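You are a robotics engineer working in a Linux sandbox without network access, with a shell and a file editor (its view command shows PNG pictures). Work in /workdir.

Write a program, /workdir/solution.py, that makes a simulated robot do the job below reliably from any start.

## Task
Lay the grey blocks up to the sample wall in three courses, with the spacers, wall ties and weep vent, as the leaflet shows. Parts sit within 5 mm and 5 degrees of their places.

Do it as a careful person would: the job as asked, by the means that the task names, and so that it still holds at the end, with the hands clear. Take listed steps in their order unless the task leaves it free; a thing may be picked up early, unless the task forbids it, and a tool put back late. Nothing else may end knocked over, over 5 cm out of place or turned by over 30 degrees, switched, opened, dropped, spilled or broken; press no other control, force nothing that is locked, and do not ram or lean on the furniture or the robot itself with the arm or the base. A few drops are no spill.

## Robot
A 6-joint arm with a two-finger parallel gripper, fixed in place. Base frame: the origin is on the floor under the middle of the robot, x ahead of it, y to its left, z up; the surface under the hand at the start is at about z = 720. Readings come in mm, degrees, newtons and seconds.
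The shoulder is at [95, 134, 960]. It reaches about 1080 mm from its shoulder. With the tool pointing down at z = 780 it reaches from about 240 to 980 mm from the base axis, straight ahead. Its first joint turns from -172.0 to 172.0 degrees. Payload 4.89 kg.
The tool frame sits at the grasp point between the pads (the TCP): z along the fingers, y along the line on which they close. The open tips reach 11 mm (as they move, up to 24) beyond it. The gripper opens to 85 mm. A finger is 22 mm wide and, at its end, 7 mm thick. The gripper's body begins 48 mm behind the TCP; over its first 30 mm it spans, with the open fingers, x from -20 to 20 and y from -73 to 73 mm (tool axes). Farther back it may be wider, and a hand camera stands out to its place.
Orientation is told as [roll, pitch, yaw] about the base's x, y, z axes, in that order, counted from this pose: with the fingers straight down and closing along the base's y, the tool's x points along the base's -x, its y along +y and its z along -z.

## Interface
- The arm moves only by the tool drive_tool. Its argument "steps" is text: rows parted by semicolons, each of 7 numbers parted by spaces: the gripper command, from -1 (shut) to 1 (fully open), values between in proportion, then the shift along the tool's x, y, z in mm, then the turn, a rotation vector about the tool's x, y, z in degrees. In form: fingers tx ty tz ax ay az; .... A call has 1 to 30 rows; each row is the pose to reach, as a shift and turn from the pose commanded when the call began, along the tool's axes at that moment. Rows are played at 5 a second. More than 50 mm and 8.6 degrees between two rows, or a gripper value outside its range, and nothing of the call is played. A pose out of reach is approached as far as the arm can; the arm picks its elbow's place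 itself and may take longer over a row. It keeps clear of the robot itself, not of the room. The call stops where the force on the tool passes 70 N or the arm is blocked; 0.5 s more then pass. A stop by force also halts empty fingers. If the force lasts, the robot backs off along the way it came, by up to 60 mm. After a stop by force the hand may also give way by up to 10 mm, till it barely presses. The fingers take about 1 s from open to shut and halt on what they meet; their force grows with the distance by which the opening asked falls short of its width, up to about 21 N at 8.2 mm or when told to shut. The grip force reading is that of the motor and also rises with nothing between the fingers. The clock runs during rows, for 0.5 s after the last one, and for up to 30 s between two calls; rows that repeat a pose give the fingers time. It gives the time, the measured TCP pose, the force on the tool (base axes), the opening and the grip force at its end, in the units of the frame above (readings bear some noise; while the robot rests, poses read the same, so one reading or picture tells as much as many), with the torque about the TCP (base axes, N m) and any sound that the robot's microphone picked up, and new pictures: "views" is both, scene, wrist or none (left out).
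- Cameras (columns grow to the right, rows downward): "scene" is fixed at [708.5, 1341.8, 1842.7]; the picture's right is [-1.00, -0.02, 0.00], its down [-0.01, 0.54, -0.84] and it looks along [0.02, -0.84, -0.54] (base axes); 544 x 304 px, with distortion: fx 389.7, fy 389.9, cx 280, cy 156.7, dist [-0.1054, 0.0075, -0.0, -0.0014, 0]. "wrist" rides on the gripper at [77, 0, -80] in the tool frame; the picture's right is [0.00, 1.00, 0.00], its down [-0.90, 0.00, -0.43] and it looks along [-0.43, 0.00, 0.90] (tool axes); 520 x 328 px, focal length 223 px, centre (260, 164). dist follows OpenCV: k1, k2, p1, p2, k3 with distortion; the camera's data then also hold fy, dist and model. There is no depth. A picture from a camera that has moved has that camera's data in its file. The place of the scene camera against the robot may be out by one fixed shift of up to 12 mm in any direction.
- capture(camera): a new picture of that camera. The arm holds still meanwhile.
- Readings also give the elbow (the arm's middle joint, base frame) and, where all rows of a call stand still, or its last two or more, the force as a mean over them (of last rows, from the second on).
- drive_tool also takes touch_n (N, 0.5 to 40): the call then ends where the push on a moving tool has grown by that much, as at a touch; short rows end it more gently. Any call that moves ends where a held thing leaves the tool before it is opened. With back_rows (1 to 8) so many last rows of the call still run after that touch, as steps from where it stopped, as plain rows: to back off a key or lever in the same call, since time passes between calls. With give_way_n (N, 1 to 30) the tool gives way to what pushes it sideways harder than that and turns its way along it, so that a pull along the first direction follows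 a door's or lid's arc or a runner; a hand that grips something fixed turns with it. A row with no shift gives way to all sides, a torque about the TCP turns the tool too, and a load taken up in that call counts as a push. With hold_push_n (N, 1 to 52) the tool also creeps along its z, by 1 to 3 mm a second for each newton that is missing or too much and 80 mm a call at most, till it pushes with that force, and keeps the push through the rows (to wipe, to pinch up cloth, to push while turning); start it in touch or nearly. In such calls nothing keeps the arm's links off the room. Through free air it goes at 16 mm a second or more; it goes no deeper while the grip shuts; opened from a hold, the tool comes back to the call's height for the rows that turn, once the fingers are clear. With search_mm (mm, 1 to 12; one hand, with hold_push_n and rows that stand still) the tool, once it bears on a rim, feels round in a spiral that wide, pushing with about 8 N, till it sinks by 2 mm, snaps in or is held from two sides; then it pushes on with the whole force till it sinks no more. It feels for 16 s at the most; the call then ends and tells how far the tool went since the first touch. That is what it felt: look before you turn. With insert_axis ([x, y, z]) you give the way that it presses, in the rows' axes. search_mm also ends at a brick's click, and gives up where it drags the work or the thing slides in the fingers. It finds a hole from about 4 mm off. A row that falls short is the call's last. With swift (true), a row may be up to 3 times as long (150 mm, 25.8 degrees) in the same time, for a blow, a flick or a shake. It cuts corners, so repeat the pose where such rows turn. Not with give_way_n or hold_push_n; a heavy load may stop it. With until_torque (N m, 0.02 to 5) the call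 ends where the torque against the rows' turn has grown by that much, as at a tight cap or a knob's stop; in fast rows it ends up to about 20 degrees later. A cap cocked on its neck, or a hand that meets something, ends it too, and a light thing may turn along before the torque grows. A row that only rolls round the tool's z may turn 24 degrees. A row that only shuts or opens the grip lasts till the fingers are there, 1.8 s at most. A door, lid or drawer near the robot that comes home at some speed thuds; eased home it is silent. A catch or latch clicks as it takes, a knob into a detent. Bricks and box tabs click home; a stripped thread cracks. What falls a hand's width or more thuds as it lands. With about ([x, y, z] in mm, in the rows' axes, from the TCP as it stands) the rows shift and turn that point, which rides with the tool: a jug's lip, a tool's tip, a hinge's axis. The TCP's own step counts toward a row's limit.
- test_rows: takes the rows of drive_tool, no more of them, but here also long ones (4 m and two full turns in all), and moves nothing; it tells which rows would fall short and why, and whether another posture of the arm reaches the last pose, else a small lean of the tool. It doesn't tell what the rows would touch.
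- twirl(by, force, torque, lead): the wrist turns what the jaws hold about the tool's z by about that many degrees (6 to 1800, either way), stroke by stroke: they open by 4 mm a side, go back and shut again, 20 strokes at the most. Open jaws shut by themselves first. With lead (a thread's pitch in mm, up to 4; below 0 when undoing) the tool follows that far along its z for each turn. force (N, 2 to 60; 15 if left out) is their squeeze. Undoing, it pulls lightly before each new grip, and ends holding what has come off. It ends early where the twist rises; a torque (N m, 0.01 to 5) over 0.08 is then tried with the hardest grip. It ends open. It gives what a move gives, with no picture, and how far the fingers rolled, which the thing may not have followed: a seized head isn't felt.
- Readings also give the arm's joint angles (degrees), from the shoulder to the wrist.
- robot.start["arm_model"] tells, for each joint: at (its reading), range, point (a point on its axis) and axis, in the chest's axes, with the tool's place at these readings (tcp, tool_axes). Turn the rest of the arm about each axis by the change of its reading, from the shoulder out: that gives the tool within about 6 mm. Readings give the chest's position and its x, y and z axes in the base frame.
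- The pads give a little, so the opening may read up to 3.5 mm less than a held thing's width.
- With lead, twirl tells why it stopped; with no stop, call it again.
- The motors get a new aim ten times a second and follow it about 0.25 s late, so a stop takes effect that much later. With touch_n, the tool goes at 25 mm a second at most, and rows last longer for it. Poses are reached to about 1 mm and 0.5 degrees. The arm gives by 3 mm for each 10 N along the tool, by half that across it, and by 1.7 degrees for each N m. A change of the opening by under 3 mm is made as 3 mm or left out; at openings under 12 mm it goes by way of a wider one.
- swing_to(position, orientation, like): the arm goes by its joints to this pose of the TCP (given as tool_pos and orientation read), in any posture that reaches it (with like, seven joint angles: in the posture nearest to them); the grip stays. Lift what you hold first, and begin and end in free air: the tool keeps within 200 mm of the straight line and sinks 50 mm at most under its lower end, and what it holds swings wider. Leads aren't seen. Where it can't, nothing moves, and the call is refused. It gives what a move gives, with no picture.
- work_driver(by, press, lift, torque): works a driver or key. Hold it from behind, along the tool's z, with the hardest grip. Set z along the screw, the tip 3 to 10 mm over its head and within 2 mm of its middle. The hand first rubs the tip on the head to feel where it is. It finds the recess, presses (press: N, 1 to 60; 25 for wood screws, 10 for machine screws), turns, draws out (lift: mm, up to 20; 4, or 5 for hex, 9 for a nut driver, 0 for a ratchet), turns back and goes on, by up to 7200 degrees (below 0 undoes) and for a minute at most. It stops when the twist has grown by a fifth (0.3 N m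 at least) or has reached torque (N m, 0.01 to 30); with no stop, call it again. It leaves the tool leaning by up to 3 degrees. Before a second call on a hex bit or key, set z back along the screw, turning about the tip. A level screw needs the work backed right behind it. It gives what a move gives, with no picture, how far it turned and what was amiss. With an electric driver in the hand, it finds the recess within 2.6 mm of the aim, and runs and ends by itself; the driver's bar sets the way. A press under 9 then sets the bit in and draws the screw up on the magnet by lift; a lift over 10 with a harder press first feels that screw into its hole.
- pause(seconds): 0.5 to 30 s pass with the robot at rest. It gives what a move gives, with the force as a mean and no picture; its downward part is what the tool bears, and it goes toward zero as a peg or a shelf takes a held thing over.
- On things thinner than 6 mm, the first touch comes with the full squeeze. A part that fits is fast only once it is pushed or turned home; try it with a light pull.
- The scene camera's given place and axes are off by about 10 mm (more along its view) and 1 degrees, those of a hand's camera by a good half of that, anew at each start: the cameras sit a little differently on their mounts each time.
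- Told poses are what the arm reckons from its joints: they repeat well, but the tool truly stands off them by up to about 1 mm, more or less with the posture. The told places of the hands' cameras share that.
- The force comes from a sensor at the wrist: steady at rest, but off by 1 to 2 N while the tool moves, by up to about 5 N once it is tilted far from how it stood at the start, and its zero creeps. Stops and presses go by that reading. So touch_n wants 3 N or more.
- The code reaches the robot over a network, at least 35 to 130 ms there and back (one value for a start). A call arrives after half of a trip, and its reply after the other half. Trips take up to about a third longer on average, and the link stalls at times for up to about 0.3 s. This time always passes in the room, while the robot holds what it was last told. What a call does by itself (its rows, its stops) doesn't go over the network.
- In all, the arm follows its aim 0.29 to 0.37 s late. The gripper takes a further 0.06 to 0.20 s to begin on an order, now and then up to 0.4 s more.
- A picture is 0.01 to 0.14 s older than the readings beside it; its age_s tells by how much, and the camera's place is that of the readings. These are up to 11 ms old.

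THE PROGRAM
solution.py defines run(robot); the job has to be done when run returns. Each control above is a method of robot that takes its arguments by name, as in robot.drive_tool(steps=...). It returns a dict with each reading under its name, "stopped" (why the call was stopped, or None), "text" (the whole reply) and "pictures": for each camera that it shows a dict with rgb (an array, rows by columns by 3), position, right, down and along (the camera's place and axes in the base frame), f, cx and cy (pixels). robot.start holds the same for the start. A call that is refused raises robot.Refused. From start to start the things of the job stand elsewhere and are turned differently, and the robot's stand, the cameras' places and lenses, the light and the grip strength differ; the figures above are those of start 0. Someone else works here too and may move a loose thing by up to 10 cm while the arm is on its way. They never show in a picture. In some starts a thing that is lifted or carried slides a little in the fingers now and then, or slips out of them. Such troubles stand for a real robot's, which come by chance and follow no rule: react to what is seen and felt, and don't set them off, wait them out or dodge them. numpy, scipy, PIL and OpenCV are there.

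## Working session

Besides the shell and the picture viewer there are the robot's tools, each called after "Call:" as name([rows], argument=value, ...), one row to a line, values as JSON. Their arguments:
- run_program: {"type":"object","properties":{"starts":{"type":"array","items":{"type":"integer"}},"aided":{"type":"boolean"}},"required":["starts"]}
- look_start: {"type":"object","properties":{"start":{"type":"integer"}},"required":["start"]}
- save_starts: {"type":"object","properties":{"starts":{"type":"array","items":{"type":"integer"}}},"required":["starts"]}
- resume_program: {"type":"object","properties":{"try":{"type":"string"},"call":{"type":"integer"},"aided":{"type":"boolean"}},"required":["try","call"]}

Start 0 reads:
time_s: 0.0
tool_pos: [560.2, 8.9, 1099.4]
orientation: [0.1, 0.0, -0.1]
ft_force: [0.0, 0.0, 0.0]
torque: [0.0, 0.0, 0.0]
opening: 85.1
grip_force: 0.0
joint angles: [-14.6, -1.0, 0.0, 97.4, 96.3, 89.9, -14.5]
elbow: [55.0, 9.0, 1385.0]
chest position: [-0.0, 0.2, 960.0]
chest axes: [[1.0, 0.0, 0.0], [0.0, 1.0, 0.0], [0.0, 0.0, 1.0]]
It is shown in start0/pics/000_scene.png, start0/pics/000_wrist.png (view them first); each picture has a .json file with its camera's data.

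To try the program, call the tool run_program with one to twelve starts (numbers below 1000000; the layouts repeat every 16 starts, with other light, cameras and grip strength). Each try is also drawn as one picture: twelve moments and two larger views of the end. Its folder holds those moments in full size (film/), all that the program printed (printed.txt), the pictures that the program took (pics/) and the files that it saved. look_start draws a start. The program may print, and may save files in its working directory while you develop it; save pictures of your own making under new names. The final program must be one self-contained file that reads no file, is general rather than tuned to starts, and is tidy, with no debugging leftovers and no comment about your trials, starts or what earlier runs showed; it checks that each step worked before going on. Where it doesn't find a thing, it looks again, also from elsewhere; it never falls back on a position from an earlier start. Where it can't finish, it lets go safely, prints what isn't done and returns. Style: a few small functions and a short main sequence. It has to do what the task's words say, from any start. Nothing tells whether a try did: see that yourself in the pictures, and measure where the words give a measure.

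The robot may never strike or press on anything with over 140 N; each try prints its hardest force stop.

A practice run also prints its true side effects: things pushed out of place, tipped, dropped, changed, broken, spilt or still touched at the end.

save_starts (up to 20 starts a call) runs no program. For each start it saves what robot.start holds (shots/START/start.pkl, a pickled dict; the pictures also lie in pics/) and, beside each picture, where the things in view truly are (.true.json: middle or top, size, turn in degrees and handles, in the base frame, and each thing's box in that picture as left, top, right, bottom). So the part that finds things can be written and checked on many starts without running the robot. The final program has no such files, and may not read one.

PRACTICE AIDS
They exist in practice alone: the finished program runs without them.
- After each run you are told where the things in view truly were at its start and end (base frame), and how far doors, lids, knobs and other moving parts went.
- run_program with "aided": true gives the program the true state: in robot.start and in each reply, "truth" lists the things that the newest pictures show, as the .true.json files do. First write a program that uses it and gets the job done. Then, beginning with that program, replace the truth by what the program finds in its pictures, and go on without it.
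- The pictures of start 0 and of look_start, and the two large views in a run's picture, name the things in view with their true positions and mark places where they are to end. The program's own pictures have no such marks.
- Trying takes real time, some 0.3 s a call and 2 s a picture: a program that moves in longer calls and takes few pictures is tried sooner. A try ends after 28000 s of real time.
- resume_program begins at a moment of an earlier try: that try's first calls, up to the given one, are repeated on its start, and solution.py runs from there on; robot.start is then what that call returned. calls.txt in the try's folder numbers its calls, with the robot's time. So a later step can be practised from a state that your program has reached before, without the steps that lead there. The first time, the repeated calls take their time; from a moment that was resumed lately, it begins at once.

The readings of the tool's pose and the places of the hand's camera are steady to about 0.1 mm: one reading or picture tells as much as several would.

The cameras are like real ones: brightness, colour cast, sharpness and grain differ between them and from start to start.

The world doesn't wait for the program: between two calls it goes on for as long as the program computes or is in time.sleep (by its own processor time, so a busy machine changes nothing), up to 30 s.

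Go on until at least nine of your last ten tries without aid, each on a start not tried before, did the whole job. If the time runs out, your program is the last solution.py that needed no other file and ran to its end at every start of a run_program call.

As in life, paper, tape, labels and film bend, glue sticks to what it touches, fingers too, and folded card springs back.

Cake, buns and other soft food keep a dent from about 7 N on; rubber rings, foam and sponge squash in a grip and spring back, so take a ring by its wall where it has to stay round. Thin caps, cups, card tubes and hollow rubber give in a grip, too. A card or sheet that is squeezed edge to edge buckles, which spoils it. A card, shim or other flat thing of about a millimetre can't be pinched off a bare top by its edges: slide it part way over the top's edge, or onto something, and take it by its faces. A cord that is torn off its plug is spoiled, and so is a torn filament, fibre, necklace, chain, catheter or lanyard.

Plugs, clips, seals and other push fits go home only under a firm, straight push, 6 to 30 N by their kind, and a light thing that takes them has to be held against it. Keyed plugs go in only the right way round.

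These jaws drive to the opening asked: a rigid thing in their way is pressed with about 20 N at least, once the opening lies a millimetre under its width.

```bash
cd /workdir; ls -laR . | head -50; cat start0/pics/*.json; nproc; free -g; python3 -c "import cv2, scipy, numpy; print(cv2.__version__, scipy.__version__, numpy.__version__)"
```

```text
.:
total 16
drwxr-xr-x  4 agent agent 4096 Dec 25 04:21 .
drwxr-xr-x 22 root  root  4096 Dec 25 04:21 ..
drwxr-xr-x  2 agent agent 4096 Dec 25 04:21 pics
drwxr-xr-x  3 agent agent 4096 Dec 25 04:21 start0

./pics:
total 8
drwxr-xr-x 2 agent agent 4096 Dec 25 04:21 .
drwxr-xr-x 4 agent agent 4096 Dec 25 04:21 ..

./start0:
total 12
drwxr-xr-x 3 agent agent 4096 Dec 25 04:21 .
drwxr-xr-x 4 agent agent 4096 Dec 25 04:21 ..
drwxr-xr-x 2 agent agent 4096 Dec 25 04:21 pics

./start0/pics:
total 592
drwxr-xr-x 2 agent agent   4096 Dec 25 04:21 .
drwxr-xr-x 3 agent agent   4096 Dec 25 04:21 ..
-rw-r--r-- 1 agent agent    273 Jan  1  1970 000_scene.json
-rw-r--r-- 1 agent agent 304537 Jan  1  1970 000_scene.png
-rw-r--r-- 1 agent agent    188 Jan  1  1970 000_wrist.json
-rw-r--r-- 1 agent agent 279231 Jan  1  1970 000_wrist.png
{"position": [708.5, 1341.8, 1842.7], "right": [-0.9998, -0.0192, 0.0], "down": [-0.0104, 0.5409, -0.841], "along": [0.0161, -0.8408, -0.541], "f": 389.7, "cx": 280.0, "cy": 156.7, "fy": 389.9, "dist": [-0.1054, 0.0075, -0.0, -0.0014, 0], "model": "radial", "age_s": 0.068}{"position": [483.4, 9.8, 1180.0], "right": [0.0021, 1.0, 0.0009], "down": [0.9032, -0.0023, 0.4292], "along": [0.4292, 0.0, -0.9032], "f": 222.7, "cx": 260.0, "cy": 164.0, "age_s": 0.024}2
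               total        used        free      shared  buff/cache   available
Mem:               3           0           3           0           0           3
Swap:              0           0           0
4.12.0 1.16.1 2.3.5
```

View /workdir/start0/pics/000_scene.png

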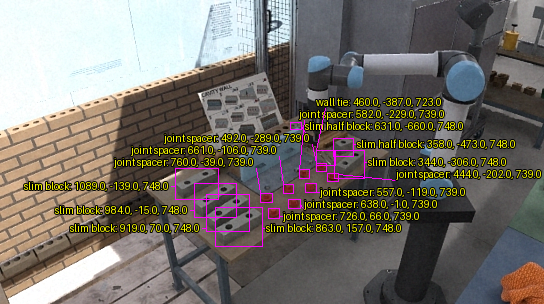

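View /workdir/start0/pics/000_wrist.png

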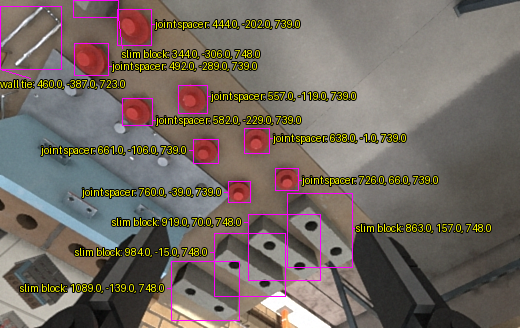

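Call:
save_starts(starts=[0,1,2,3,4,5,6,7,8,9,10,11,12,13,14,15])

```text
shots/0: start.pkl, pics/000_scene.true.json, pics/000_wrist.true.json
shots/1: start.pkl, pics/000_scene.true.json, pics/000_wrist.true.json
shots/2: start.pkl, pics/000_scene.true.json, pics/000_wrist.true.json
shots/3: start.pkl, pics/000_scene.true.json, pics/000_wrist.true.json
shots/4: start.pkl, pics/000_scene.true.json, pics/000_wrist.true.json
shots/5: start.pkl, pics/000_scene.true.json, pics/000_wrist.true.json
shots/6: start.pkl, pics/000_scene.true.json, pics/000_wrist.true.json
shots/7: start.pkl, pics/000_scene.true.json, pics/000_wrist.true.json
shots/8: start.pkl, pics/000_scene.true.json, pics/000_wrist.true.json
shots/9: start.pkl, pics/000_scene.true.json, pics/000_wrist.true.json
shots/10: start.pkl, pics/000_scene.true.json, pics/000_wrist.true.json
shots/11: start.pkl, pics/000_scene.true.json, pics/000_wrist.true.json
shots/12: start.pkl, pics/000_scene.true.json, pics/000_wrist.true.json
shots/13: start.pkl, pics/000_scene.true.json, pics/000_wrist.true.json
shots/14: start.pkl, pics/000_scene.true.json, pics/000_wrist.true.json
shots/15: start.pkl, pics/000_scene.true.json, pics/000_wrist.true.json
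```

```bash
cd /workdir; ls shots/0 shots/0/pics; cat shots/0/pics/000_scene.true.json; echo; cat shots/0/pics/000_wrist.true.json; echo; python3 -c "
import pickle
s=pickle.load(open('shots/0/start.pkl','rb'))
for k,v in s.items():
    if k=='pictures':
        for c,p in v.items(): print(c,{a:(b if a!='rgb' else b.shape) for a,b in p.items()})
    else: print(k,':',v)
"
```

```text
shots/0:
pics
start.pkl

shots/0/pics:
000_scene.json
000_scene.png
000_scene.true.json
000_wrist.json
000_wrist.png
000_wrist.true.json
{"time_s": 0.0, "things": [{"name": "slim block", "centre": [863.0, 157.0, 748.0], "size": [194.0, 56.0, 57.0], "yaw": -138.0, "tilt": 0, "foot_top_z": [720.0, 777.0], "box": [215, 207, 262, 246]}, {"name": "slim block", "centre": [344.0, -306.0, 748.0], "size": [194.0, 56.0, 57.0], "yaw": -131.0, "tilt": 0, "foot_top_z": [720.0, 777.0], "box": [334, 150, 364, 178]}, {"name": "joint spacer", "centre": [760.0, -39.0, 739.0], "size": [50.0, 50.0, 38.0], "yaw": -144.0, "tilt": 0, "foot_top_z": [720.0, 758.0], "box": [260, 193, 272, 202]}, {"name": "joint spacer", "centre": [726.0, 66.0, 739.0], "size": [50.0, 50.0, 38.0], "yaw": -127.0, "tilt": 0, "foot_top_z": [720.0, 758.0], "box": [268, 208, 279, 218]}, {"name": "joint spacer", "centre": [638.0, -1.0, 739.0], "size": [50.0, 50.0, 38.0], "yaw": -152.0, "tilt": 0, "foot_top_z": [720.0, 758.0], "box": [288, 199, 300, 208]}, {"name": "joint spacer", "centre": [661.0, -106.0, 739.0], "size": [50.0, 50.0, 38.0], "yaw": -27.0, "tilt": 0, "foot_top_z": [720.0, 758.0], "box": [283, 184, 293, 193]}, {"name": "slim half block", "centre": [358.0, -473.0, 748.0], "size": [92.0, 56.0, 57.0], "yaw": -145.0, "tilt": 0, "foot_top_z": [720.0, 777.0], "box": [333, 138, 353, 156]}, {"name": "slim block", "centre": [919.0, 70.0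, 748.0], "size": [194.0, 56.0, 57.0], "yaw": -131.0, "tilt": 0, "foot_top_z": [720.0, 777.0], "box": [206, 194, 249, 231]}, {"name": "slim half block", "centre": [631.0, -660.0, 748.0], "size": [92.0, 56.0, 57.0], "yaw": -52.0, "tilt": 0, "foot_top_z": [720.0, 777.0], "box": [290, 122, 301, 129]}, {"name": "joint spacer", "centre": [557.0, -119.0, 739.0], "size": [50.0, 50.0, 38.0], "yaw": 19.0, "tilt": 0, "foot_top_z": [720.0, 758.0], "box": [305, 183, 316, 192]}, {"name": "joint spacer", "centre": [492.0, -289.0, 739.0], "size": [50.0, 50.0, 38.0], "yaw": -48.0, "tilt": 0, "foot_top_z": [720.0, 758.0], "box": [316, 163, 326, 171]}, {"name": "joint spacer", "centre": [444.0, -202.0, 739.0], "size": [50.0, 50.0, 38.0], "yaw": -43.0, "tilt": 0, "foot_top_z": [720.0, 758.0], "box": [327, 173, 338, 181]}, {"name": "joint spacer", "centre": [582.0, -229.0, 739.0], "size": [50.0, 50.0, 38.0], "yaw": -107.0, "tilt": 0, "foot_top_z": [720.0, 758.0], "box": [299, 169, 309, 178]}, {"name": "slim block", "centre": [984.0, -15.0, 748.0], "size": [194.0, 56.0, 57.0], "yaw": -131.0, "tilt": 0, "foot_top_z": [720.0, 777.0], "box": [194, 183, 236, 217]}, {"name": "slim block", "centre": [1089.0, -139.0, 748.0], "size": [194.0, 56.0, 57.0], "yaw": -135.0, "tilt": 0, "foot_top_z": [720.0, 777.0], "box": [175, 168, 218, 199]}, {"name": "wall tie", "centre": [460.0, -387.0, 723.0], "size": [37.0, 112.0, 33.0], "yaw": -141.0, "tilt": 15, "foot_top_z": [693.0, 752.0], "box": [316, 150, 335, 165]}]}
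{"time_s": 0.0, "things": [{"name": "slim block", "centre": [863.0, 157.0, 748.0], "size": [194.0, 56.0, 57.0], "yaw": -138.0, "tilt": 0, "foot_top_z": [720.0, 777.0], "box": [287, 193, 352, 267]}, {"name": "slim block", "centre": [344.0, -306.0, 748.0], "size": [194.0, 56.0, 57.0], "yaw": -131.0, "tilt": 0, "foot_top_z": [720.0, 777.0], "box": [73, 0, 118, 17]}, {"name": "joint spacer", "centre": [760.0, -39.0, 739.0], "size": [50.0, 50.0, 38.0], "yaw": -144.0, "tilt": 0, "foot_top_z": [720.0, 758.0], "box": [228, 181, 250, 202]}, {"name": "joint spacer", "centre": [726.0, 66.0, 739.0], "size": [50.0, 50.0, 38.0], "yaw": -127.0, "tilt": 0, "foot_top_z": [720.0, 758.0], "box": [275, 168, 298, 190]}, {"name": "joint spacer", "centre": [638.0, -1.0, 739.0], "size": [50.0, 50.0, 38.0], "yaw": -152.0, "tilt": 0, "foot_top_z": [720.0, 758.0], "box": [244, 128, 269, 153]}, {"name": "joint spacer", "centre": [661.0, -106.0, 739.0], "size": [50.0, 50.0, 38.0], "yaw": -27.0, "tilt": 0, "foot_top_z": [720.0, 758.0], "box": [193, 139, 218, 163]}, {"name": "slim half block", "centre": [358.0, -473.0, 748.0], "size": [92.0, 56.0, 57.0], "yaw": -145.0, "tilt": 0, "foot_top_z": [720.0, 777.0]}, {"name": "slim block", "centre": [919.0, 70.0, 748.0], "size": [194.0, 56.0, 57.0], "yaw": -131.0, "tilt": 0, "foot_top_z": [720.0, 777.0], "box": [248, 214, 320, 280]}, {"name": "slim half block", "centre": [631.0, -660.0, 748.0], "size": [92.0, 56.0, 57.0], "yaw": -52.0, "tilt": 0, "foot_top_z": [720.0, 777.0]}, {"name": "joint spacer", "centre": [557.0, -119.0, 739.0], "size": [50.0, 50.0, 38.0], "yaw": 19.0, "tilt": 0, "foot_top_z": [720.0, 758.0], "box": [178, 85, 207, 113]}, {"name": "joint spacer", "centre": [492.0, -289.0, 739.0], "size": [50.0, 50.0, 38.0], "yaw": -48.0, "tilt": 0, "foot_top_z":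 [720.0, 758.0], "box": [74, 43, 108, 75]}, {"name": "joint spacer", "centre": [444.0, -202.0, 739.0], "size": [50.0, 50.0, 38.0], "yaw": -43.0, "tilt": 0, "foot_top_z": [720.0, 758.0], "box": [117, 9, 151, 45]}, {"name": "joint spacer", "centre": [582.0, -229.0, 739.0], "size": [50.0, 50.0, 38.0], "yaw": -107.0, "tilt": 0, "foot_top_z": [720.0, 758.0], "box": [122, 98, 152, 125]}, {"name": "slim block", "centre": [984.0, -15.0, 748.0], "size": [194.0, 56.0, 57.0], "yaw": -131.0, "tilt": 0, "foot_top_z": [720.0, 777.0], "box": [214, 233, 285, 296]}, {"name": "slim block", "centre": [1089.0, -139.0, 748.0], "size": [194.0, 56.0, 57.0], "yaw": -135.0, "tilt": 0, "foot_top_z": [720.0, 777.0], "box": [171, 261, 239, 320]}, {"name": "wall tie", "centre": [460.0, -387.0, 723.0], "size": [37.0, 112.0, 33.0], "yaw": -141.0, "tilt": 15, "foot_top_z": [693.0, 752.0], "box": [0, 6, 61, 69]}]}
stopped : None
text : time_s: 0.0
tool_pos: [560.2, 8.9, 1099.4]
orientation: [0.1, 0.0, -0.1]
ft_force: [0.0, 0.0, 0.0]
torque: [0.0, 0.0, 0.0]
opening: 85.1
grip_force: 0.0
joint angles: [-14.6, -1.0, 0.0, 97.4, 96.3, 89.9, -14.5]
elbow: [55.0, 9.0, 1385.0]
chest position: [-0.0, 0.2, 960.0]
chest axes: [[1.0, 0.0, 0.0], [0.0, 1.0, 0.0], [0.0, 0.0, 1.0]]
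time_s : 0.0
tool_pos : [560.2, 8.9, 1099.4]
orientation : [0.1, 0.0, -0.1]
ft_force : [0.0, 0.0, 0.0]
torque : [0.0, 0.0, 0.0]
opening : 85.1
grip_force : 0.0
joint angles : [-14.6, -1.0, 0.0, 97.4, 96.3, 89.9, -14.5]
elbow : [55.0, 9.0, 1385.0]
chest position : [-0.0, 0.2, 960.0]
chest axes : [[1.0, 0.0, 0.0], [0.0, 1.0, 0.0], [0.0, 0.0, 1.0]]
scene {'position': array([ 708.5, 1341.8, 1842.7]), 'right': array([-0.9998, -0.0192,  0.    ]), 'down': array([-0.0104,  0.5409, -0.841 ]), 'along': array([ 0.0161, -0.8408, -0.541 ]), 'f': 389.7, 'cx': 280.0, 'cy': 156.7, 'fy': 389.9, 'dist': array([-0.1054,  0.0075, -0.    , -0.0014,  0.    ]), 'model': 'radial', 'age_s': 0.068, 'rgb': (304, 544, 3)}
wrist {'position': array([ 483.4,    9.8, 1180. ]), 'right': array([2.1e-03, 1.0e+00, 9.0e-04]), 'down': array([ 0.9032, -0.0023,  0.4292]), 'along': array([ 0.4292,  0.    , -0.9032]), 'f': 222.7, 'cx': 260.0, 'cy': 164.0, 'age_s': 0.024, 'rgb': (328, 520, 3)}
arm_model : {'at': [-14.56, -0.99, 0.0, 97.36, 96.31, 89.95, -14.49], 'range': [[-170.0, 170.0], [-95.0, 112.0], [0.0, 0.0], [2.0, 164.0], [-66.0, 273.0], [-170.0, 170.0], [-175.0, 175.0]], 'point': [[60.0, 0.0, 0.0], [94.7, 133.6, 0.0], [94.7, 133.6, 0.0], [54.7, 8.6, 424.9], [431.7, -89.3, 381.5], [463.6, 33.6, 381.5], [560.4, 8.6, 281.4]], 'axis': [[0.0, 0.0, 1.0], [0.2513, 0.9679, 0.0], [0.0, 0.0, 0.0], [0.2513, 0.9679, 0.0], [-0.2513, -0.9679, 0.0], [-0.9679, 0.2513, 0.0011], [-0.0008, 0.0011, -1.0]], 'slides': [False, False, False, False, False, False, False], 'tcp': [560.2, 8.8, 139.3], 'tool_axes': [[-1.0, 0.0011, 0.0008], [0.0011, 1.0, 0.0011], [-0.0008, 0.0011, -1.0]]}
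```

```bash
cd /workdir; mkdir -p v; python3 -c "
import cv2
im=cv2.imread('shots/0/pics/000_scene.png')
cv2.imwrite('v/a.png',cv2.resize(im[60:270,150:400],None,fx=5,fy=5,interpolation=cv2.INTER_CUBIC))
im=cv2.imread('shots/0/pics/000_wrist.png')
cv2.imwrite('v/b.png',cv2.resize(im,None,fx=2.5,fy=2.5,interpolation=cv2.INTER_CUBIC))
"
```

```text
(no output)
```

View /workdir/v/a.png

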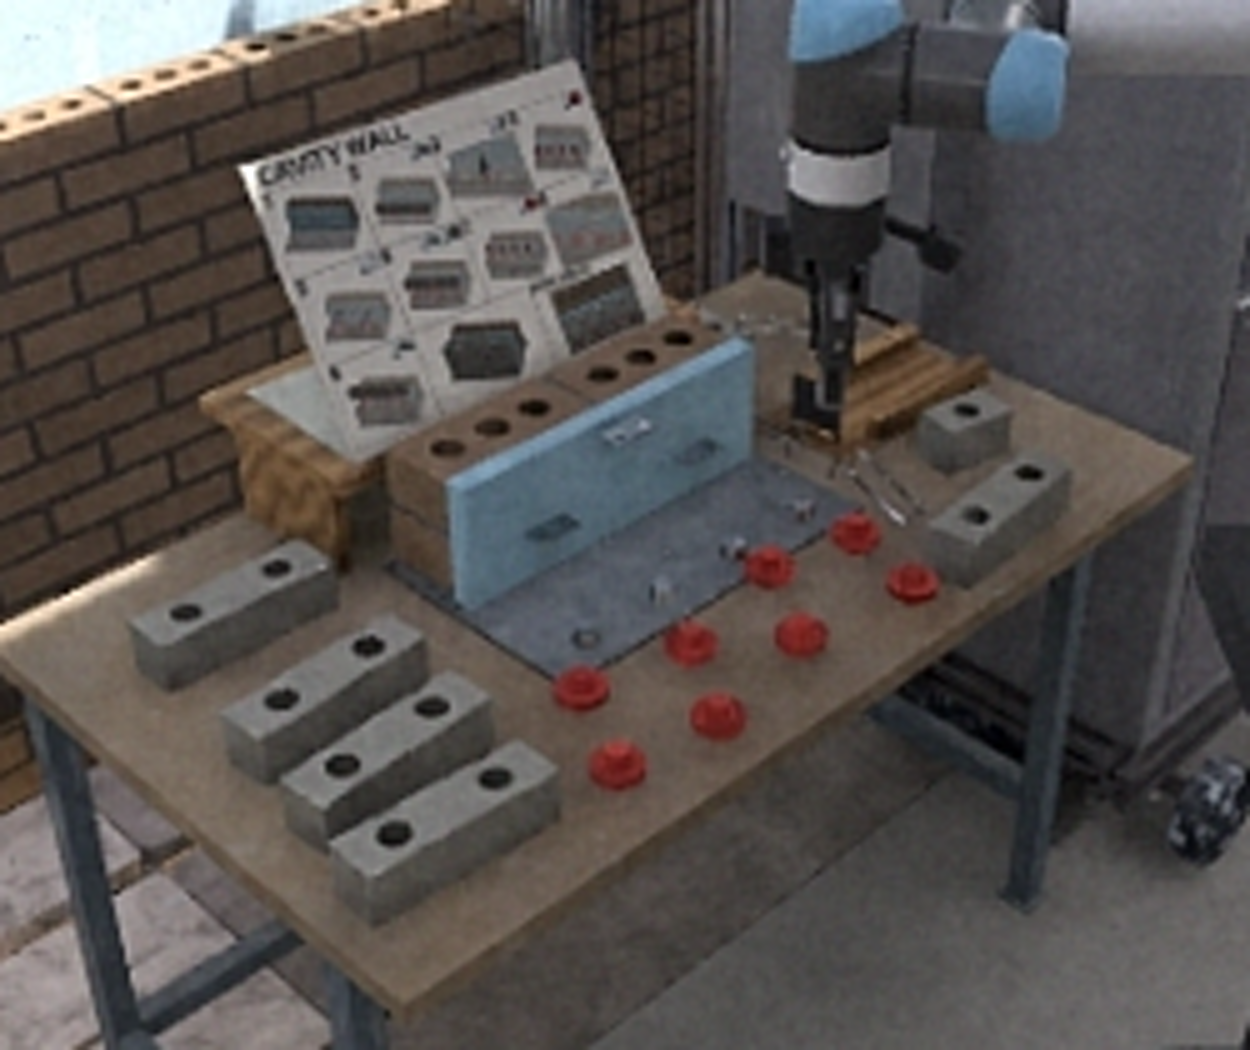

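View /workdir/v/b.png

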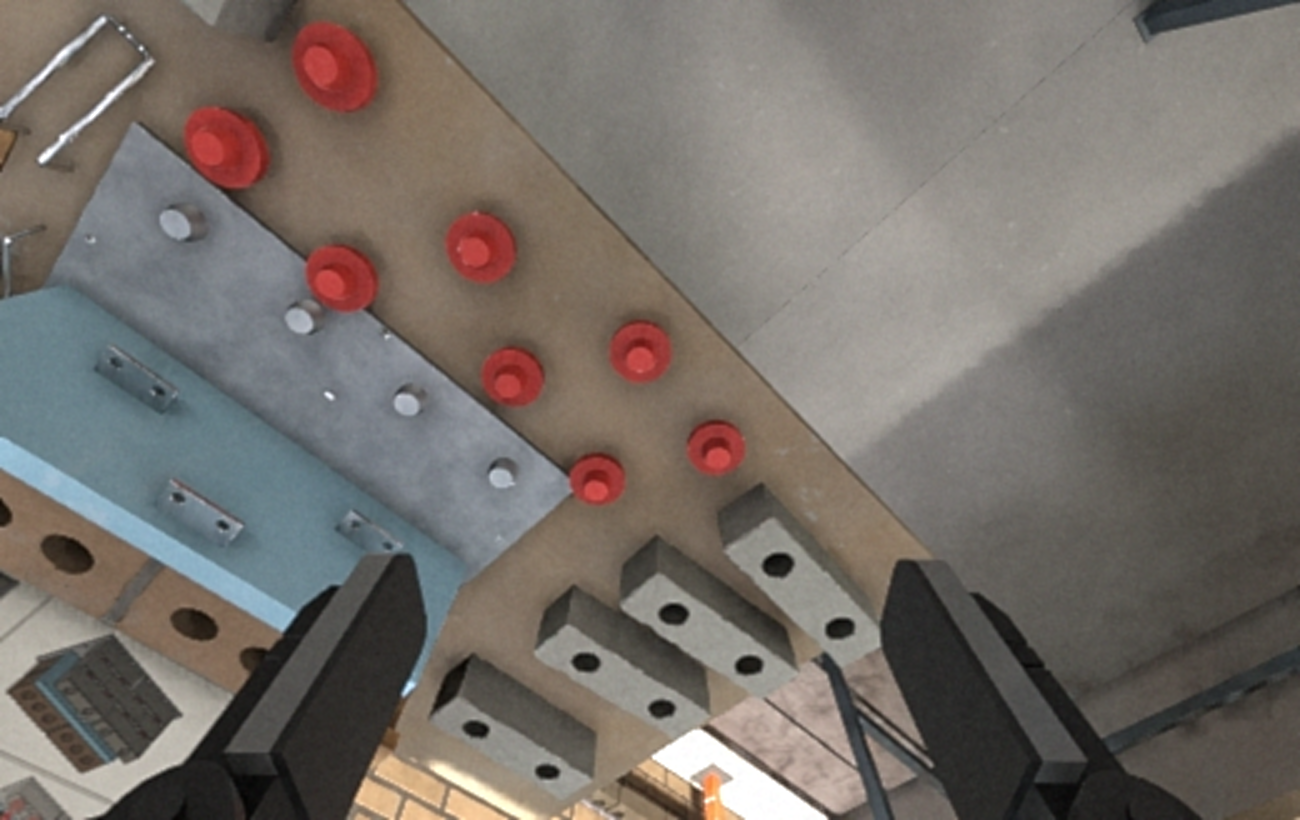

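```bash
cd /workdir; python3 -c "
import cv2, numpy as np
for nm in ['scene','wrist']:
  for h in range(2):
    ims=[cv2.imread(f'shots/{i}/pics/000_{nm}.png') for i in range(h*8,h*8+8)]
    print([i.shape for i in ims])
    H=max(i.shape[0] for i in ims); W=max(i.shape[1] for i in ims)
    ims=[cv2.copyMakeBorder(i,0,H-i.shape[0],0,W-i.shape[1],0) for i in ims]
    ims.append(np.zeros_like(ims[0]))
    cv2.imwrite(f'v/{nm}{h}.png',np.vstack([np.hstack(ims[r*3:r*3+3]) for r in range(3)]))
"
python3 -c "
import json,pickle
for i in range(16):
    s=pickle.load(open(f'shots/{i}/start.pkl','rb'))
    print(i,s['tool_pos'],s['orientation'],s['chest position'],s['joint angles'],s['pictures']['scene']['position'],s['pictures']['wrist']['f'], [k for k in s['pictures']['wrist']])
    T={}
    for c in ['scene','wrist']:
        for t in json.load(open(f'shots/{i}/pics/000_{c}.true.json'))['things']:
            T[(t['name'],tuple(t['centre']))]=t
    for k in sorted(T):
        t=T[k]
        if t['name']!='joint spacer': print('   ',t['name'],t['centre'],t['size'],t['yaw'],t['tilt'],t['foot_top_z'],{a:b for a,b in t.items() if a not in ('name','centre','size','yaw','tilt','foot_top_z','box')})
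    print('   spacers',[k[1][:2] for k in sorted(T) if k[0]=='joint spacer'])
"
```

```text
[(304, 544, 3), (304, 544, 3), (304, 544, 3), (304, 544, 3), (304, 544, 3), (304, 544, 3), (304, 544, 3), (304, 544, 3)]
[(304, 544, 3), (304, 544, 3), (304, 544, 3), (304, 544, 3), (304, 544, 3), (304, 544, 3), (304, 544, 3), (304, 544, 3)]
[(328, 520, 3), (328, 520, 3), (328, 520, 3), (328, 520, 3), (328, 520, 3), (328, 520, 3), (328, 520, 3), (328, 520, 3)]
[(328, 520, 3), (328, 520, 3), (328, 520, 3), (328, 520, 3), (328, 520, 3), (328, 520, 3), (328, 520, 3), (328, 520, 3)]
0 [560.2, 8.9, 1099.4] [0.1, 0.0, -0.1] [-0.0, 0.2, 960.0] [-14.6, -1.0, 0.0, 97.4, 96.3, 89.9, -14.5] [ 708.5 1341.8 1842.7] 222.7 ['position', 'right', 'down', 'along', 'f', 'cx', 'cy', 'age_s', 'rgb']
    slim block [344.0, -306.0, 748.0] [194.0, 56.0, 57.0] -131.0 0 [720.0, 777.0] {}
    slim block [863.0, 157.0, 748.0] [194.0, 56.0, 57.0] -138.0 0 [720.0, 777.0] {}
    slim block [919.0, 70.0, 748.0] [194.0, 56.0, 57.0] -131.0 0 [720.0, 777.0] {}
    slim block [984.0, -15.0, 748.0] [194.0, 56.0, 57.0] -131.0 0 [720.0, 777.0] {}
    slim block [1089.0, -139.0, 748.0] [194.0, 56.0, 57.0] -135.0 0 [720.0, 777.0] {}
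    slim half block [358.0, -473.0, 748.0] [92.0, 56.0, 57.0] -145.0 0 [720.0, 777.0] {}
    slim half block [631.0, -660.0, 748.0] [92.0, 56.0, 57.0] -52.0 0 [720.0, 777.0] {}
    wall tie [460.0, -387.0, 723.0] [37.0, 112.0, 33.0] -141.0 15 [693.0, 752.0] {}
   spacers [(444.0, -202.0), (492.0, -289.0), (557.0, -119.0), (582.0, -229.0), (638.0, -1.0), (661.0, -106.0), (726.0, 66.0), (760.0, -39.0)]
1 [447.9, -269.0, 1089.4] [0.0, -0.1, -0.2] [0.0, -0.1, 960.0] [-51.2, -4.9, 0.0, 102.5, 97.7, 90.0, -51.0] [ 642.6  620.7 1507.3] 222.7 ['position', 'right', 'down', 'along', 'f', 'cx', 'cy', 'age_s', 'rgb']
    slim block [231.0, -425.0, 748.0] [194.0, 56.0, 57.0] 39.0 0 [720.0, 777.0] {}
    slim block [878.0, 170.0, 748.0] [194.0, 56.0, 57.0] -130.0 0 [720.0, 777.0] {}
    slim block [923.0, 80.0, 748.0] [194.0, 56.0, 57.0] -138.0 0 [720.0, 777.0] {}
    slim block [999.0, 38.0, 748.0] [194.0, 56.0, 57.0] -135.0 0 [720.0, 777.0] {}
    slim block [1009.0, -106.0, 748.0] [194.0, 56.0, 57.0] 59.0 0 [720.0, 777.0] {}
    slim half block [320.0, -489.0, 748.0] [92.0, 56.0, 57.0] -78.0 0 [720.0, 777.0] {}
    slim half block [433.0, -382.0, 748.0] [92.0, 56.0, 57.0] -133.0 0 [720.0, 777.0] {}
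    wall tie [448.0, -603.0, 740.0] [37.0, 112.0, 33.0] 109.0 0 [724.0, 757.0] {}
   spacers [(377.0, -323.0), (483.0, -285.0), (600.0, -211.0), (604.0, -98.0), (664.0, 6.0), (700.0, -70.0), (722.0, 84.0), (879.0, -92.0)]
2 [558.7, -200.3, 1104.3] [0.1, 0.0, 0.2] [0.0, 0.2, 960.1] [-36.4, 4.1, 0.0, 91.3, 95.4, 89.9, -36.5] [ 546.   530.6 1613.4] 222.7 ['position', 'right', 'down', 'along', 'f', 'cx', 'cy', 'age_s', 'rgb']
    slim block [188.0, -487.0, 748.0] [194.0, 56.0, 57.0] -132.0 0 [720.0, 777.0] {}
    slim block [767.0, 103.0, 748.0] [194.0, 56.0, 57.0] -126.0 0 [720.0, 777.0] {}
    slim block [867.0, 18.0, 748.0] [194.0, 56.0, 57.0] -133.0 0 [720.0, 777.0] {}
    slim block [922.0, -64.0, 748.0] [194.0, 56.0, 57.0] -135.0 0 [720.0, 777.0] {}
    slim block [1007.0, -184.0, 748.0] [194.0, 56.0, 57.0] -134.0 0 [720.0, 777.0] {}
    slim half block [238.0, -629.0, 748.0] [92.0, 56.0, 57.0] -106.0 0 [720.0, 777.0] {}
    slim half block [326.0, -533.0, 748.0] [92.0, 56.0, 57.0] -117.0 0 [720.0, 777.0] {}
    wall tie [459.0, -475.0, 733.0] [37.0, 112.0, 33.0] 159.0 3 [714.0, 753.0] {}
   spacers [(286.0, -356.0), (353.0, -285.0), (403.0, -357.0), (468.0, -154.0), (494.0, -314.0), (596.0, -211.0), (654.0, -88.0), (764.0, -86.0)]
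3 [346.9, -432.3, 1136.9] [0.0, 0.0, 0.0] [-0.0, 0.1, 960.0] [-71.4, 1.3, 0.0, 89.6, 90.9, 90.0, -71.5] [ 746.2  543.2 1635.3] 222.7 ['position', 'right', 'down', 'along', 'f', 'cx', 'cy', 'age_s', 'rgb']
    slim block [309.0, -331.0, 748.0] [194.0, 56.0, 57.0] -135.0 0 [720.0, 777.0] {}
    slim block [850.0, 192.0, 748.0] [194.0, 56.0, 57.0] -131.0 0 [720.0, 777.0] {}
    slim block [932.0, 127.0, 748.0] [194.0, 56.0, 57.0] -122.0 0 [720.0, 777.0] {}
    slim block [981.0, 18.0, 748.0] [194.0, 56.0, 57.0] 38.0 0 [720.0, 777.0] {}
    slim block [1116.0, -151.0, 748.0] [194.0, 56.0, 57.0] 162.0 0 [720.0, 777.0] {}
    slim half block [308.0, -491.0, 748.0] [92.0, 56.0, 57.0] 63.0 0 [720.0, 777.0] {}
    slim half block [388.0, -374.0, 748.0] [92.0, 56.0, 57.0] 59.0 0 [720.0, 777.0] {}
    wall tie [660.0, -631.0, 723.0] [37.0, 112.0, 33.0] -46.0 15 [693.0, 752.0] {}
   spacers [(429.0, -223.0), (498.0, -339.0), (562.0, -224.0), (581.0, -113.0), (647.0, -27.0), (648.0, -161.0), (679.0, 60.0), (734.0, 0.0)]
4 [568.3, -198.9, 1063.5] [0.0, 0.0, 0.0] [0.0, 0.1, 960.0] [-35.6, 6.1, 0.0, 95.3, 101.4, 90.0, -35.6] [ 690.5  660.5 1472.7] 222.7 ['position', 'right', 'down', 'along', 'f', 'cx', 'cy', 'age_s', 'rgb']
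    slim block [281.0, -462.0, 748.0] [194.0, 56.0, 57.0] -131.0 0 [720.0, 777.0] {}
    slim block [887.0, 159.0, 748.0] [194.0, 56.0, 57.0] 42.0 0 [720.0, 777.0] {}
    slim block [895.0, 27.0, 748.0] [194.0, 56.0, 57.0] 44.0 0 [720.0, 777.0] {}
    slim block [958.0, -30.0, 748.0] [194.0, 56.0, 57.0] -131.0 0 [720.0, 777.0] {}
    slim block [1106.0, -176.0, 748.0] [194.0, 56.0, 57.0] -138.0 0 [720.0, 777.0] {}
    slim half block [330.0, -561.0, 748.0] [92.0, 56.0, 57.0] 171.0 0 [720.0, 777.0] {}
    slim half block [416.0, -482.0, 748.0] [92.0, 56.0, 57.0] -140.0 0 [720.0, 777.0] {}
    wall tie [505.0, -589.0, 740.0] [37.0, 112.0, 33.0] -135.0 0 [724.0, 757.0] {}
   spacers [(435.0, -339.0), (482.0, -409.0), (530.0, -192.0), (551.0, -320.0), (602.0, -512.0), (660.0, -149.0), (735.0, -49.0), (958.0, -183.0)]
5 [545.7, -128.2, 1135.9] [0.0, -0.1, 0.0] [0.1, 0.1, 960.1] [-30.3, -1.1, 0.0, 92.1, 91.1, 90.0, -30.3] [   7.9 -518.6 1736.1] 222.7 ['position', 'right', 'down', 'along', 'f', 'cx', 'cy', 'age_s', 'rgb']
    slim block [243.0, -528.0, 748.0] [194.0, 56.0, 57.0] -145.0 0 [720.0, 777.0] {}
    slim block [805.0, 64.0, 748.0] [194.0, 56.0, 57.0] 46.0 0 [720.0, 777.0] {}
    slim block [867.0, -33.0, 748.0] [194.0, 56.0, 57.0] -132.0 0 [720.0, 777.0] {}
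    slim block [915.0, -114.0, 748.0] [194.0, 56.0, 57.0] -128.0 0 [720.0, 777.0] {}
    slim block [998.0, -286.0, 748.0] [194.0, 56.0, 57.0] 7.0 0 [720.0, 777.0] {}
    slim half block [239.0, -683.0, 748.0] [92.0, 56.0, 57.0] -48.0 0 [720.0, 777.0] {}
    slim half block [357.0, -557.0, 748.0] [92.0, 56.0, 57.0] -119.0 0 [720.0, 777.0] {}
    wall tie [434.0, -660.0, 740.0] [37.0, 112.0, 33.0] -135.0 0 [724.0, 757.0] {}
   spacers [(363.0, -389.0), (422.0, -305.0), (461.0, -423.0), (478.0, -527.0), (513.0, -224.0), (605.0, -276.0), (691.0, -89.0), (746.0, -151.0)]
6 [616.6, -149.8, 1131.0] [0.0, 0.0, 0.0] [0.0, -0.1, 959.9] [-28.5, 9.3, 0.0, 81.6, 90.9, 90.0, -28.5] [  86.2  662.6 1649.9] 222.7 ['position', 'right', 'down', 'along', 'f', 'cx', 'cy', 'age_s', 'rgb']
    slim block [433.0, -214.0, 748.0] [194.0, 56.0, 57.0] -90.0 0 [720.0, 777.0] {}
    slim block [460.0, 541.0, 748.0] [194.0, 56.0, 57.0] -89.0 0 [720.0, 777.0] {}
    slim block [532.0, 588.0, 748.0] [194.0, 56.0, 57.0] -90.0 0 [720.0, 777.0] {}
    slim block [643.0, 609.0, 748.0] [194.0, 56.0, 57.0] 99.0 0 [720.0, 777.0] {}
    slim block [881.0, 541.0, 748.0] [194.0, 56.0, 57.0] 177.0 0 [720.0, 777.0] {}
    slim half block [456.0, -52.0, 748.0] [92.0, 56.0, 57.0] -86.0 0 [720.0, 777.0] {}
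    slim half block [555.0, -258.0, 748.0] [92.0, 56.0, 57.0] -32.0 0 [720.0, 777.0] {}
    wall tie [704.0, -194.0, 740.0] [37.0, 112.0, 33.0] -174.0 1 [723.0, 758.0] {}
   spacers [(380.0, 184.0), (412.0, 76.0), (486.0, 253.0), (488.0, 371.0), (496.0, 128.0), (514.0, 42.0), (689.0, 447.0), (791.0, -53.0)]
7 [540.6, 6.8, 1117.2] [0.0, 0.0, 0.1] [0.0, -0.1, 960.1] [-15.4, -4.0, 0.0, 97.6, 93.6, 90.0, -15.5] [-162.9 -540.8 2076.8] 222.7 ['position', 'right', 'down', 'along', 'f', 'cx', 'cy', 'age_s', 'rgb']
    slim block [204.0, -472.0, 748.0] [194.0, 56.0, 57.0] -139.0 0 [720.0, 777.0] {}
    slim block [895.0, 39.0, 748.0] [194.0, 56.0, 57.0] -135.0 0 [720.0, 777.0] {}
    slim block [957.0, -18.0, 748.0] [194.0, 56.0, 57.0] -128.0 0 [720.0, 777.0] {}
    slim block [1021.0, -251.0, 748.0] [194.0, 56.0, 57.0] 123.0 0 [720.0, 777.0] {}
    slim block [1111.0, -143.0, 748.0] [194.0, 56.0, 57.0] 144.0 0 [720.0, 777.0] {}
    slim half block [243.0, -596.0, 748.0] [92.0, 56.0, 57.0] 132.0 0 [720.0, 777.0] {}
    slim half block [335.0, -514.0, 748.0] [92.0, 56.0, 57.0] -1.0 0 [720.0, 777.0] {}
    wall tie [455.0, -593.0, 740.0] [37.0, 112.0, 33.0] 33.0 0 [724.0, 757.0] {}
   spacers [(316.0, -334.0), (408.0, -379.0), (418.0, -258.0), (477.0, -195.0), (489.0, -309.0), (587.0, -178.0), (664.0, -62.0), (775.0, -94.0)]
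8 [635.6, -3.4, 1078.1] [-0.1, 0.0, 0.2] [0.1, -0.1, 960.0] [-13.8, 9.8, 0.0, 88.9, 98.7, 90.1, -13.9] [-118.7 -358.3 1618.6] 222.7 ['position', 'right', 'down', 'along', 'f', 'cx', 'cy', 'age_s', 'rgb']
    slim block [279.0, -351.0, 748.0] [194.0, 56.0, 57.0] 46.0 0 [720.0, 777.0] {}
    slim block [693.0, 48.0, 748.0] [194.0, 56.0, 57.0] 44.0 0 [720.0, 777.0] {}
    slim block [857.0, 184.0, 748.0] [194.0, 56.0, 57.0] -141.0 0 [720.0, 777.0] {}
    slim block [1004.0, 44.0, 748.0] [194.0, 56.0, 57.0] 18.0 0 [720.0, 777.0] {}
    slim block [1067.0, -129.0, 748.0] [194.0, 56.0, 57.0] -140.0 0 [720.0, 777.0] {}
    slim half block [329.0, -486.0, 748.0] [92.0, 56.0, 57.0] -117.0 0 [720.0, 777.0] {}
    slim half block [403.0, -369.0, 748.0] [92.0, 56.0, 57.0] -130.0 0 [720.0, 777.0] {}
    wall tie [505.0, -519.0, 740.0] [37.0, 112.0, 33.0] -135.0 0 [724.0, 757.0] {}
   spacers [(462.0, -177.0), (506.0, -288.0), (543.0, -116.0), (564.0, -208.0), (587.0, -48.0), (674.0, -519.0), (734.0, -79.0), (843.0, -12.0)]
9 [500.5, -306.2, 1116.5] [-0.1, 0.0, 0.0] [0.1, 0.0, 960.2] [-49.3, 3.8, 0.0, 90.0, 93.8, 90.0, -49.3] [ 575.7  751.7 1979.6] 222.7 ['position', 'right', 'down', 'along', 'f', 'cx', 'cy', 'age_s', 'rgb']
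    slim block [138.0, -457.0, 748.0] [194.0, 56.0, 57.0] -134.0 0 [720.0, 777.0] {}
    slim block [751.0, 145.0, 748.0] [194.0, 56.0, 57.0] -130.0 0 [720.0, 777.0] {}
    slim block [843.0, -5.0, 748.0] [194.0, 56.0, 57.0] 48.0 0 [720.0, 777.0] {}
    slim block [895.0, -172.0, 748.0] [194.0, 56.0, 57.0] -116.0 0 [720.0, 777.0] {}
    slim block [1025.0, -46.0, 748.0] [194.0, 56.0, 57.0] -53.0 0 [720.0, 777.0] {}
    slim half block [158.0, -567.0, 748.0] [92.0, 56.0, 57.0] 43.0 0 [720.0, 777.0] {}
    slim half block [274.0, -477.0, 748.0] [92.0, 56.0, 57.0] -113.0 0 [720.0, 777.0] {}
    wall tie [444.0, -660.0, 731.0] [37.0, 112.0, 33.0] 17.0 13 [703.0, 760.0] {}
   spacers [(257.0, -366.0), (318.0, -309.0), (350.0, -396.0), (383.0, -250.0), (406.0, -133.0), (533.0, -94.0), (639.0, -93.0), (690.0, -28.0)]
10 [279.5, -399.4, 1077.9] [0.0, 0.0, 0.0] [-0.0, -0.1, 960.1] [-78.3, -7.0, 0.0, 106.0, 99.1, 90.0, -78.3] [ 533.6  352.9 1689.2] 222.7 ['position', 'right', 'down', 'along', 'f', 'cx', 'cy', 'age_s', 'rgb']
    slim block [12.0, -528.0, 748.0] [194.0, 56.0, 57.0] -139.0 0 [720.0, 777.0] {}
    slim block [601.0, 81.0, 748.0] [194.0, 56.0, 57.0] -124.0 0 [720.0, 777.0] {}
    slim block [676.0, -16.0, 748.0] [194.0, 56.0, 57.0] -132.0 0 [720.0, 777.0] {}
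    slim block [760.0, -87.0, 748.0] [194.0, 56.0, 57.0] -136.0 0 [720.0, 777.0] {}
    slim block [788.0, -203.0, 748.0] [194.0, 56.0, 57.0] 59.0 0 [720.0, 777.0] {}
    slim half block [58.0, -636.0, 748.0] [92.0, 56.0, 57.0] 91.0 0 [720.0, 777.0] {}
    slim half block [163.0, -563.0, 748.0] [92.0, 56.0, 57.0] -155.0 0 [720.0, 777.0] {}
    wall tie [313.0, -516.0, 726.0] [37.0, 112.0, 33.0] 122.0 10 [700.0, 753.0] {}
   spacers [(150.0, -404.0), (214.0, -463.0), (308.0, -324.0), (386.0, -235.0), (397.0, -769.0), (508.0, -56.0), (569.0, -152.0), (622.0, -226.0)]
11 [550.8, -103.9, 1140.5] [-0.1, 0.0, 0.1] [-0.2, -0.1, 960.0] [-27.4, -1.2, 0.0, 91.6, 90.4, 90.1, -27.5] [ 647.7  617.3 1431.5] 222.7 ['position', 'right', 'down', 'along', 'f', 'cx', 'cy', 'age_s', 'rgb']
    slim block [260.0, -454.0, 748.0] [194.0, 56.0, 57.0] -132.0 0 [720.0, 777.0] {}
    slim block [842.0, 112.0, 748.0] [194.0, 56.0, 57.0] 44.0 0 [720.0, 777.0] {}
    slim block [873.0, 2.0, 748.0] [194.0, 56.0, 57.0] -132.0 0 [720.0, 777.0] {}
    slim block [967.0, -57.0, 748.0] [194.0, 56.0, 57.0] -134.0 0 [720.0, 777.0] {}
    slim block [1071.0, -203.0, 748.0] [194.0, 56.0, 57.0] 104.0 0 [720.0, 777.0] {}
    slim half block [287.0, -614.0, 748.0] [92.0, 56.0, 57.0] -110.0 0 [720.0, 777.0] {}
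    slim half block [353.0, -501.0, 748.0] [92.0, 56.0, 57.0] -171.0 0 [720.0, 777.0] {}
    wall tie [604.0, -682.0, 723.0] [37.0, 112.0, 33.0] -67.0 15 [693.0, 752.0] {}
   spacers [(445.0, -289.0), (483.0, -467.0), (489.0, -347.0), (531.0, -249.0), (615.0, -228.0), (685.0, -76.0), (737.0, 1.0), (930.0, -243.0)]
12 [559.7, -29.5, 1057.4] [0.1, 0.0, 0.0] [-0.0, 0.1, 960.1] [-18.9, 0.0, 0.0, 102.6, 102.5, 89.9, -19.0] [-132.7 -570.2 1758. ] 222.7 ['position', 'right', 'down', 'along', 'f', 'cx', 'cy', 'age_s', 'rgb']
    slim block [159.0, -569.0, 748.0] [194.0, 56.0, 57.0] 52.0 0 [720.0, 777.0] {}
    slim block [733.0, -35.0, 748.0] [194.0, 56.0, 57.0] -136.0 0 [720.0, 777.0] {}
    slim block [785.0, -113.0, 748.0] [194.0, 56.0, 57.0] -126.0 0 [720.0, 777.0] {}
    slim block [877.0, -196.0, 748.0] [194.0, 56.0, 57.0] 26.0 0 [720.0, 777.0] {}
    slim block [1023.0, -332.0, 748.0] [194.0, 56.0, 57.0] 47.0 0 [720.0, 777.0] {}
    slim half block [185.0, -715.0, 748.0] [92.0, 56.0, 57.0] 82.0 0 [720.0, 777.0] {}
    slim half block [279.0, -625.0, 748.0] [92.0, 56.0, 57.0] -38.0 0 [720.0, 777.0] {}
    wall tie [496.0, -784.0, 723.0] [37.0, 112.0, 33.0] 147.0 15 [693.0, 752.0] {}
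   spacers [(251.0, -408.0), (320.0, -484.0), (395.0, -272.0), (432.0, -380.0), (551.0, -297.0), (599.0, -118.0), (690.0, -229.0), (785.0, -328.0)]
13 [554.1, -204.9, 1092.5] [0.0, 0.0, 0.1] [-0.0, -0.0, 959.9] [-37.0, 3.9, 0.0, 93.3, 97.3, 90.0, -37.1] [ -55.9 -553.5 1743.7] 222.7 ['position', 'right', 'down', 'along', 'f', 'cx', 'cy', 'age_s', 'rgb']
    slim block [193.0, -513.0, 748.0] [194.0, 56.0, 57.0] -134.0 0 [720.0, 777.0] {}
    slim block [690.0, 31.0, 748.0] [194.0, 56.0, 57.0] -140.0 0 [720.0, 777.0] {}
    slim block [805.0, -36.0, 748.0] [194.0, 56.0, 57.0] -139.0 0 [720.0, 777.0] {}
    slim block [887.0, -83.0, 748.0] [194.0, 56.0, 57.0] -137.0 0 [720.0, 777.0] {}
    slim block [987.0, -284.0, 748.0] [194.0, 56.0, 57.0] 86.0 0 [720.0, 777.0] {}
    slim half block [216.0, -657.0, 748.0] [92.0, 56.0, 57.0] -127.0 0 [720.0, 777.0] {}
    slim half block [285.0, -558.0, 748.0] [92.0, 56.0, 57.0] -141.0 0 [720.0, 777.0] {}
    wall tie [363.0, -660.0, 740.0] [37.0, 112.0, 33.0] -135.0 0 [724.0, 757.0] {}
   spacers [(378.0, -493.0), (413.0, -340.0), (441.0, -250.0), (456.0, -580.0), (514.0, -283.0), (582.0, -80.0), (600.0, -213.0), (827.0, -255.0)]
14 [557.6, -55.7, 1139.0] [0.0, 0.0, 0.0] [-0.1, 0.1, 960.0] [-21.9, -1.3, 0.0, 91.9, 90.6, 90.0, -21.9] [1029.3  484.1 1619.6] 222.7 ['position', 'right', 'down', 'along', 'f', 'cx', 'cy', 'age_s', 'rgb']
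    slim block [303.0, -277.0, 748.0] [194.0, 56.0, 57.0] -139.0 0 [720.0, 777.0] {}
    slim block [846.0, 263.0, 748.0] [194.0, 56.0, 57.0] -124.0 0 [720.0, 777.0] {}
    slim block [897.0, 159.0, 748.0] [194.0, 56.0, 57.0] 38.0 0 [720.0, 777.0] {}
    slim block [979.0, 71.0, 748.0] [194.0, 56.0, 57.0] -151.0 0 [720.0, 777.0] {}
    slim block [1040.0, -73.0, 748.0] [194.0, 56.0, 57.0] -127.0 0 [720.0, 777.0] {}
    slim half block [206.0, -419.0, 748.0] [92.0, 56.0, 57.0] 40.0 0 [720.0, 777.0] {}
    slim half block [325.0, -451.0, 748.0] [92.0, 56.0, 57.0] -118.0 0 [720.0, 777.0] {}
    wall tie [506.0, -289.0, 726.0] [37.0, 112.0, 33.0] 166.0 10 [700.0, 753.0] {}
   spacers [(385.0, -342.0), (416.0, -181.0), (492.0, -141.0), (616.0, -462.0), (646.0, -25.0), (728.0, 158.0), (795.0, 41.0), (909.0, -70.0)]
15 [415.9, -137.9, 1088.8] [0.0, 0.0, 0.0] [0.2, 0.1, 960.1] [-41.7, -18.3, 0.0, 113.1, 94.8, 90.0, -41.7] [ 746.3  749.2 2035.3] 222.7 ['position', 'right', 'down', 'along', 'f', 'cx', 'cy', 'age_s', 'rgb']
    slim block [230.0, -344.0, 748.0] [194.0, 56.0, 57.0] 59.0 0 [720.0, 777.0] {}
    slim block [816.0, 218.0, 748.0] [194.0, 56.0, 57.0] -125.0 0 [720.0, 777.0] {}
    slim block [893.0, 136.0, 748.0] [194.0, 56.0, 57.0] -139.0 0 [720.0, 777.0] {}
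    slim block [1036.0, -97.0, 748.0] [194.0, 56.0, 57.0] 27.0 0 [720.0, 777.0] {}
    slim block [1090.0, 86.0, 748.0] [194.0, 56.0, 57.0] 133.0 0 [720.0, 777.0] {}
    slim half block [255.0, -495.0, 748.0] [92.0, 56.0, 57.0] 138.0 0 [720.0, 777.0] {}
    slim half block [325.0, -414.0, 748.0] [92.0, 56.0, 57.0] 16.0 0 [720.0, 777.0] {}
    wall tie [469.0, -483.0, 740.0] [37.0, 112.0, 33.0] -135.0 0 [724.0, 757.0] {}
   spacers [(428.0, -299.0), (463.0, -153.0), (494.0, -221.0), (570.0, -16.0), (572.0, -167.0), (694.0, -49.0), (766.0, 52.0), (887.0, -5.0)]
```

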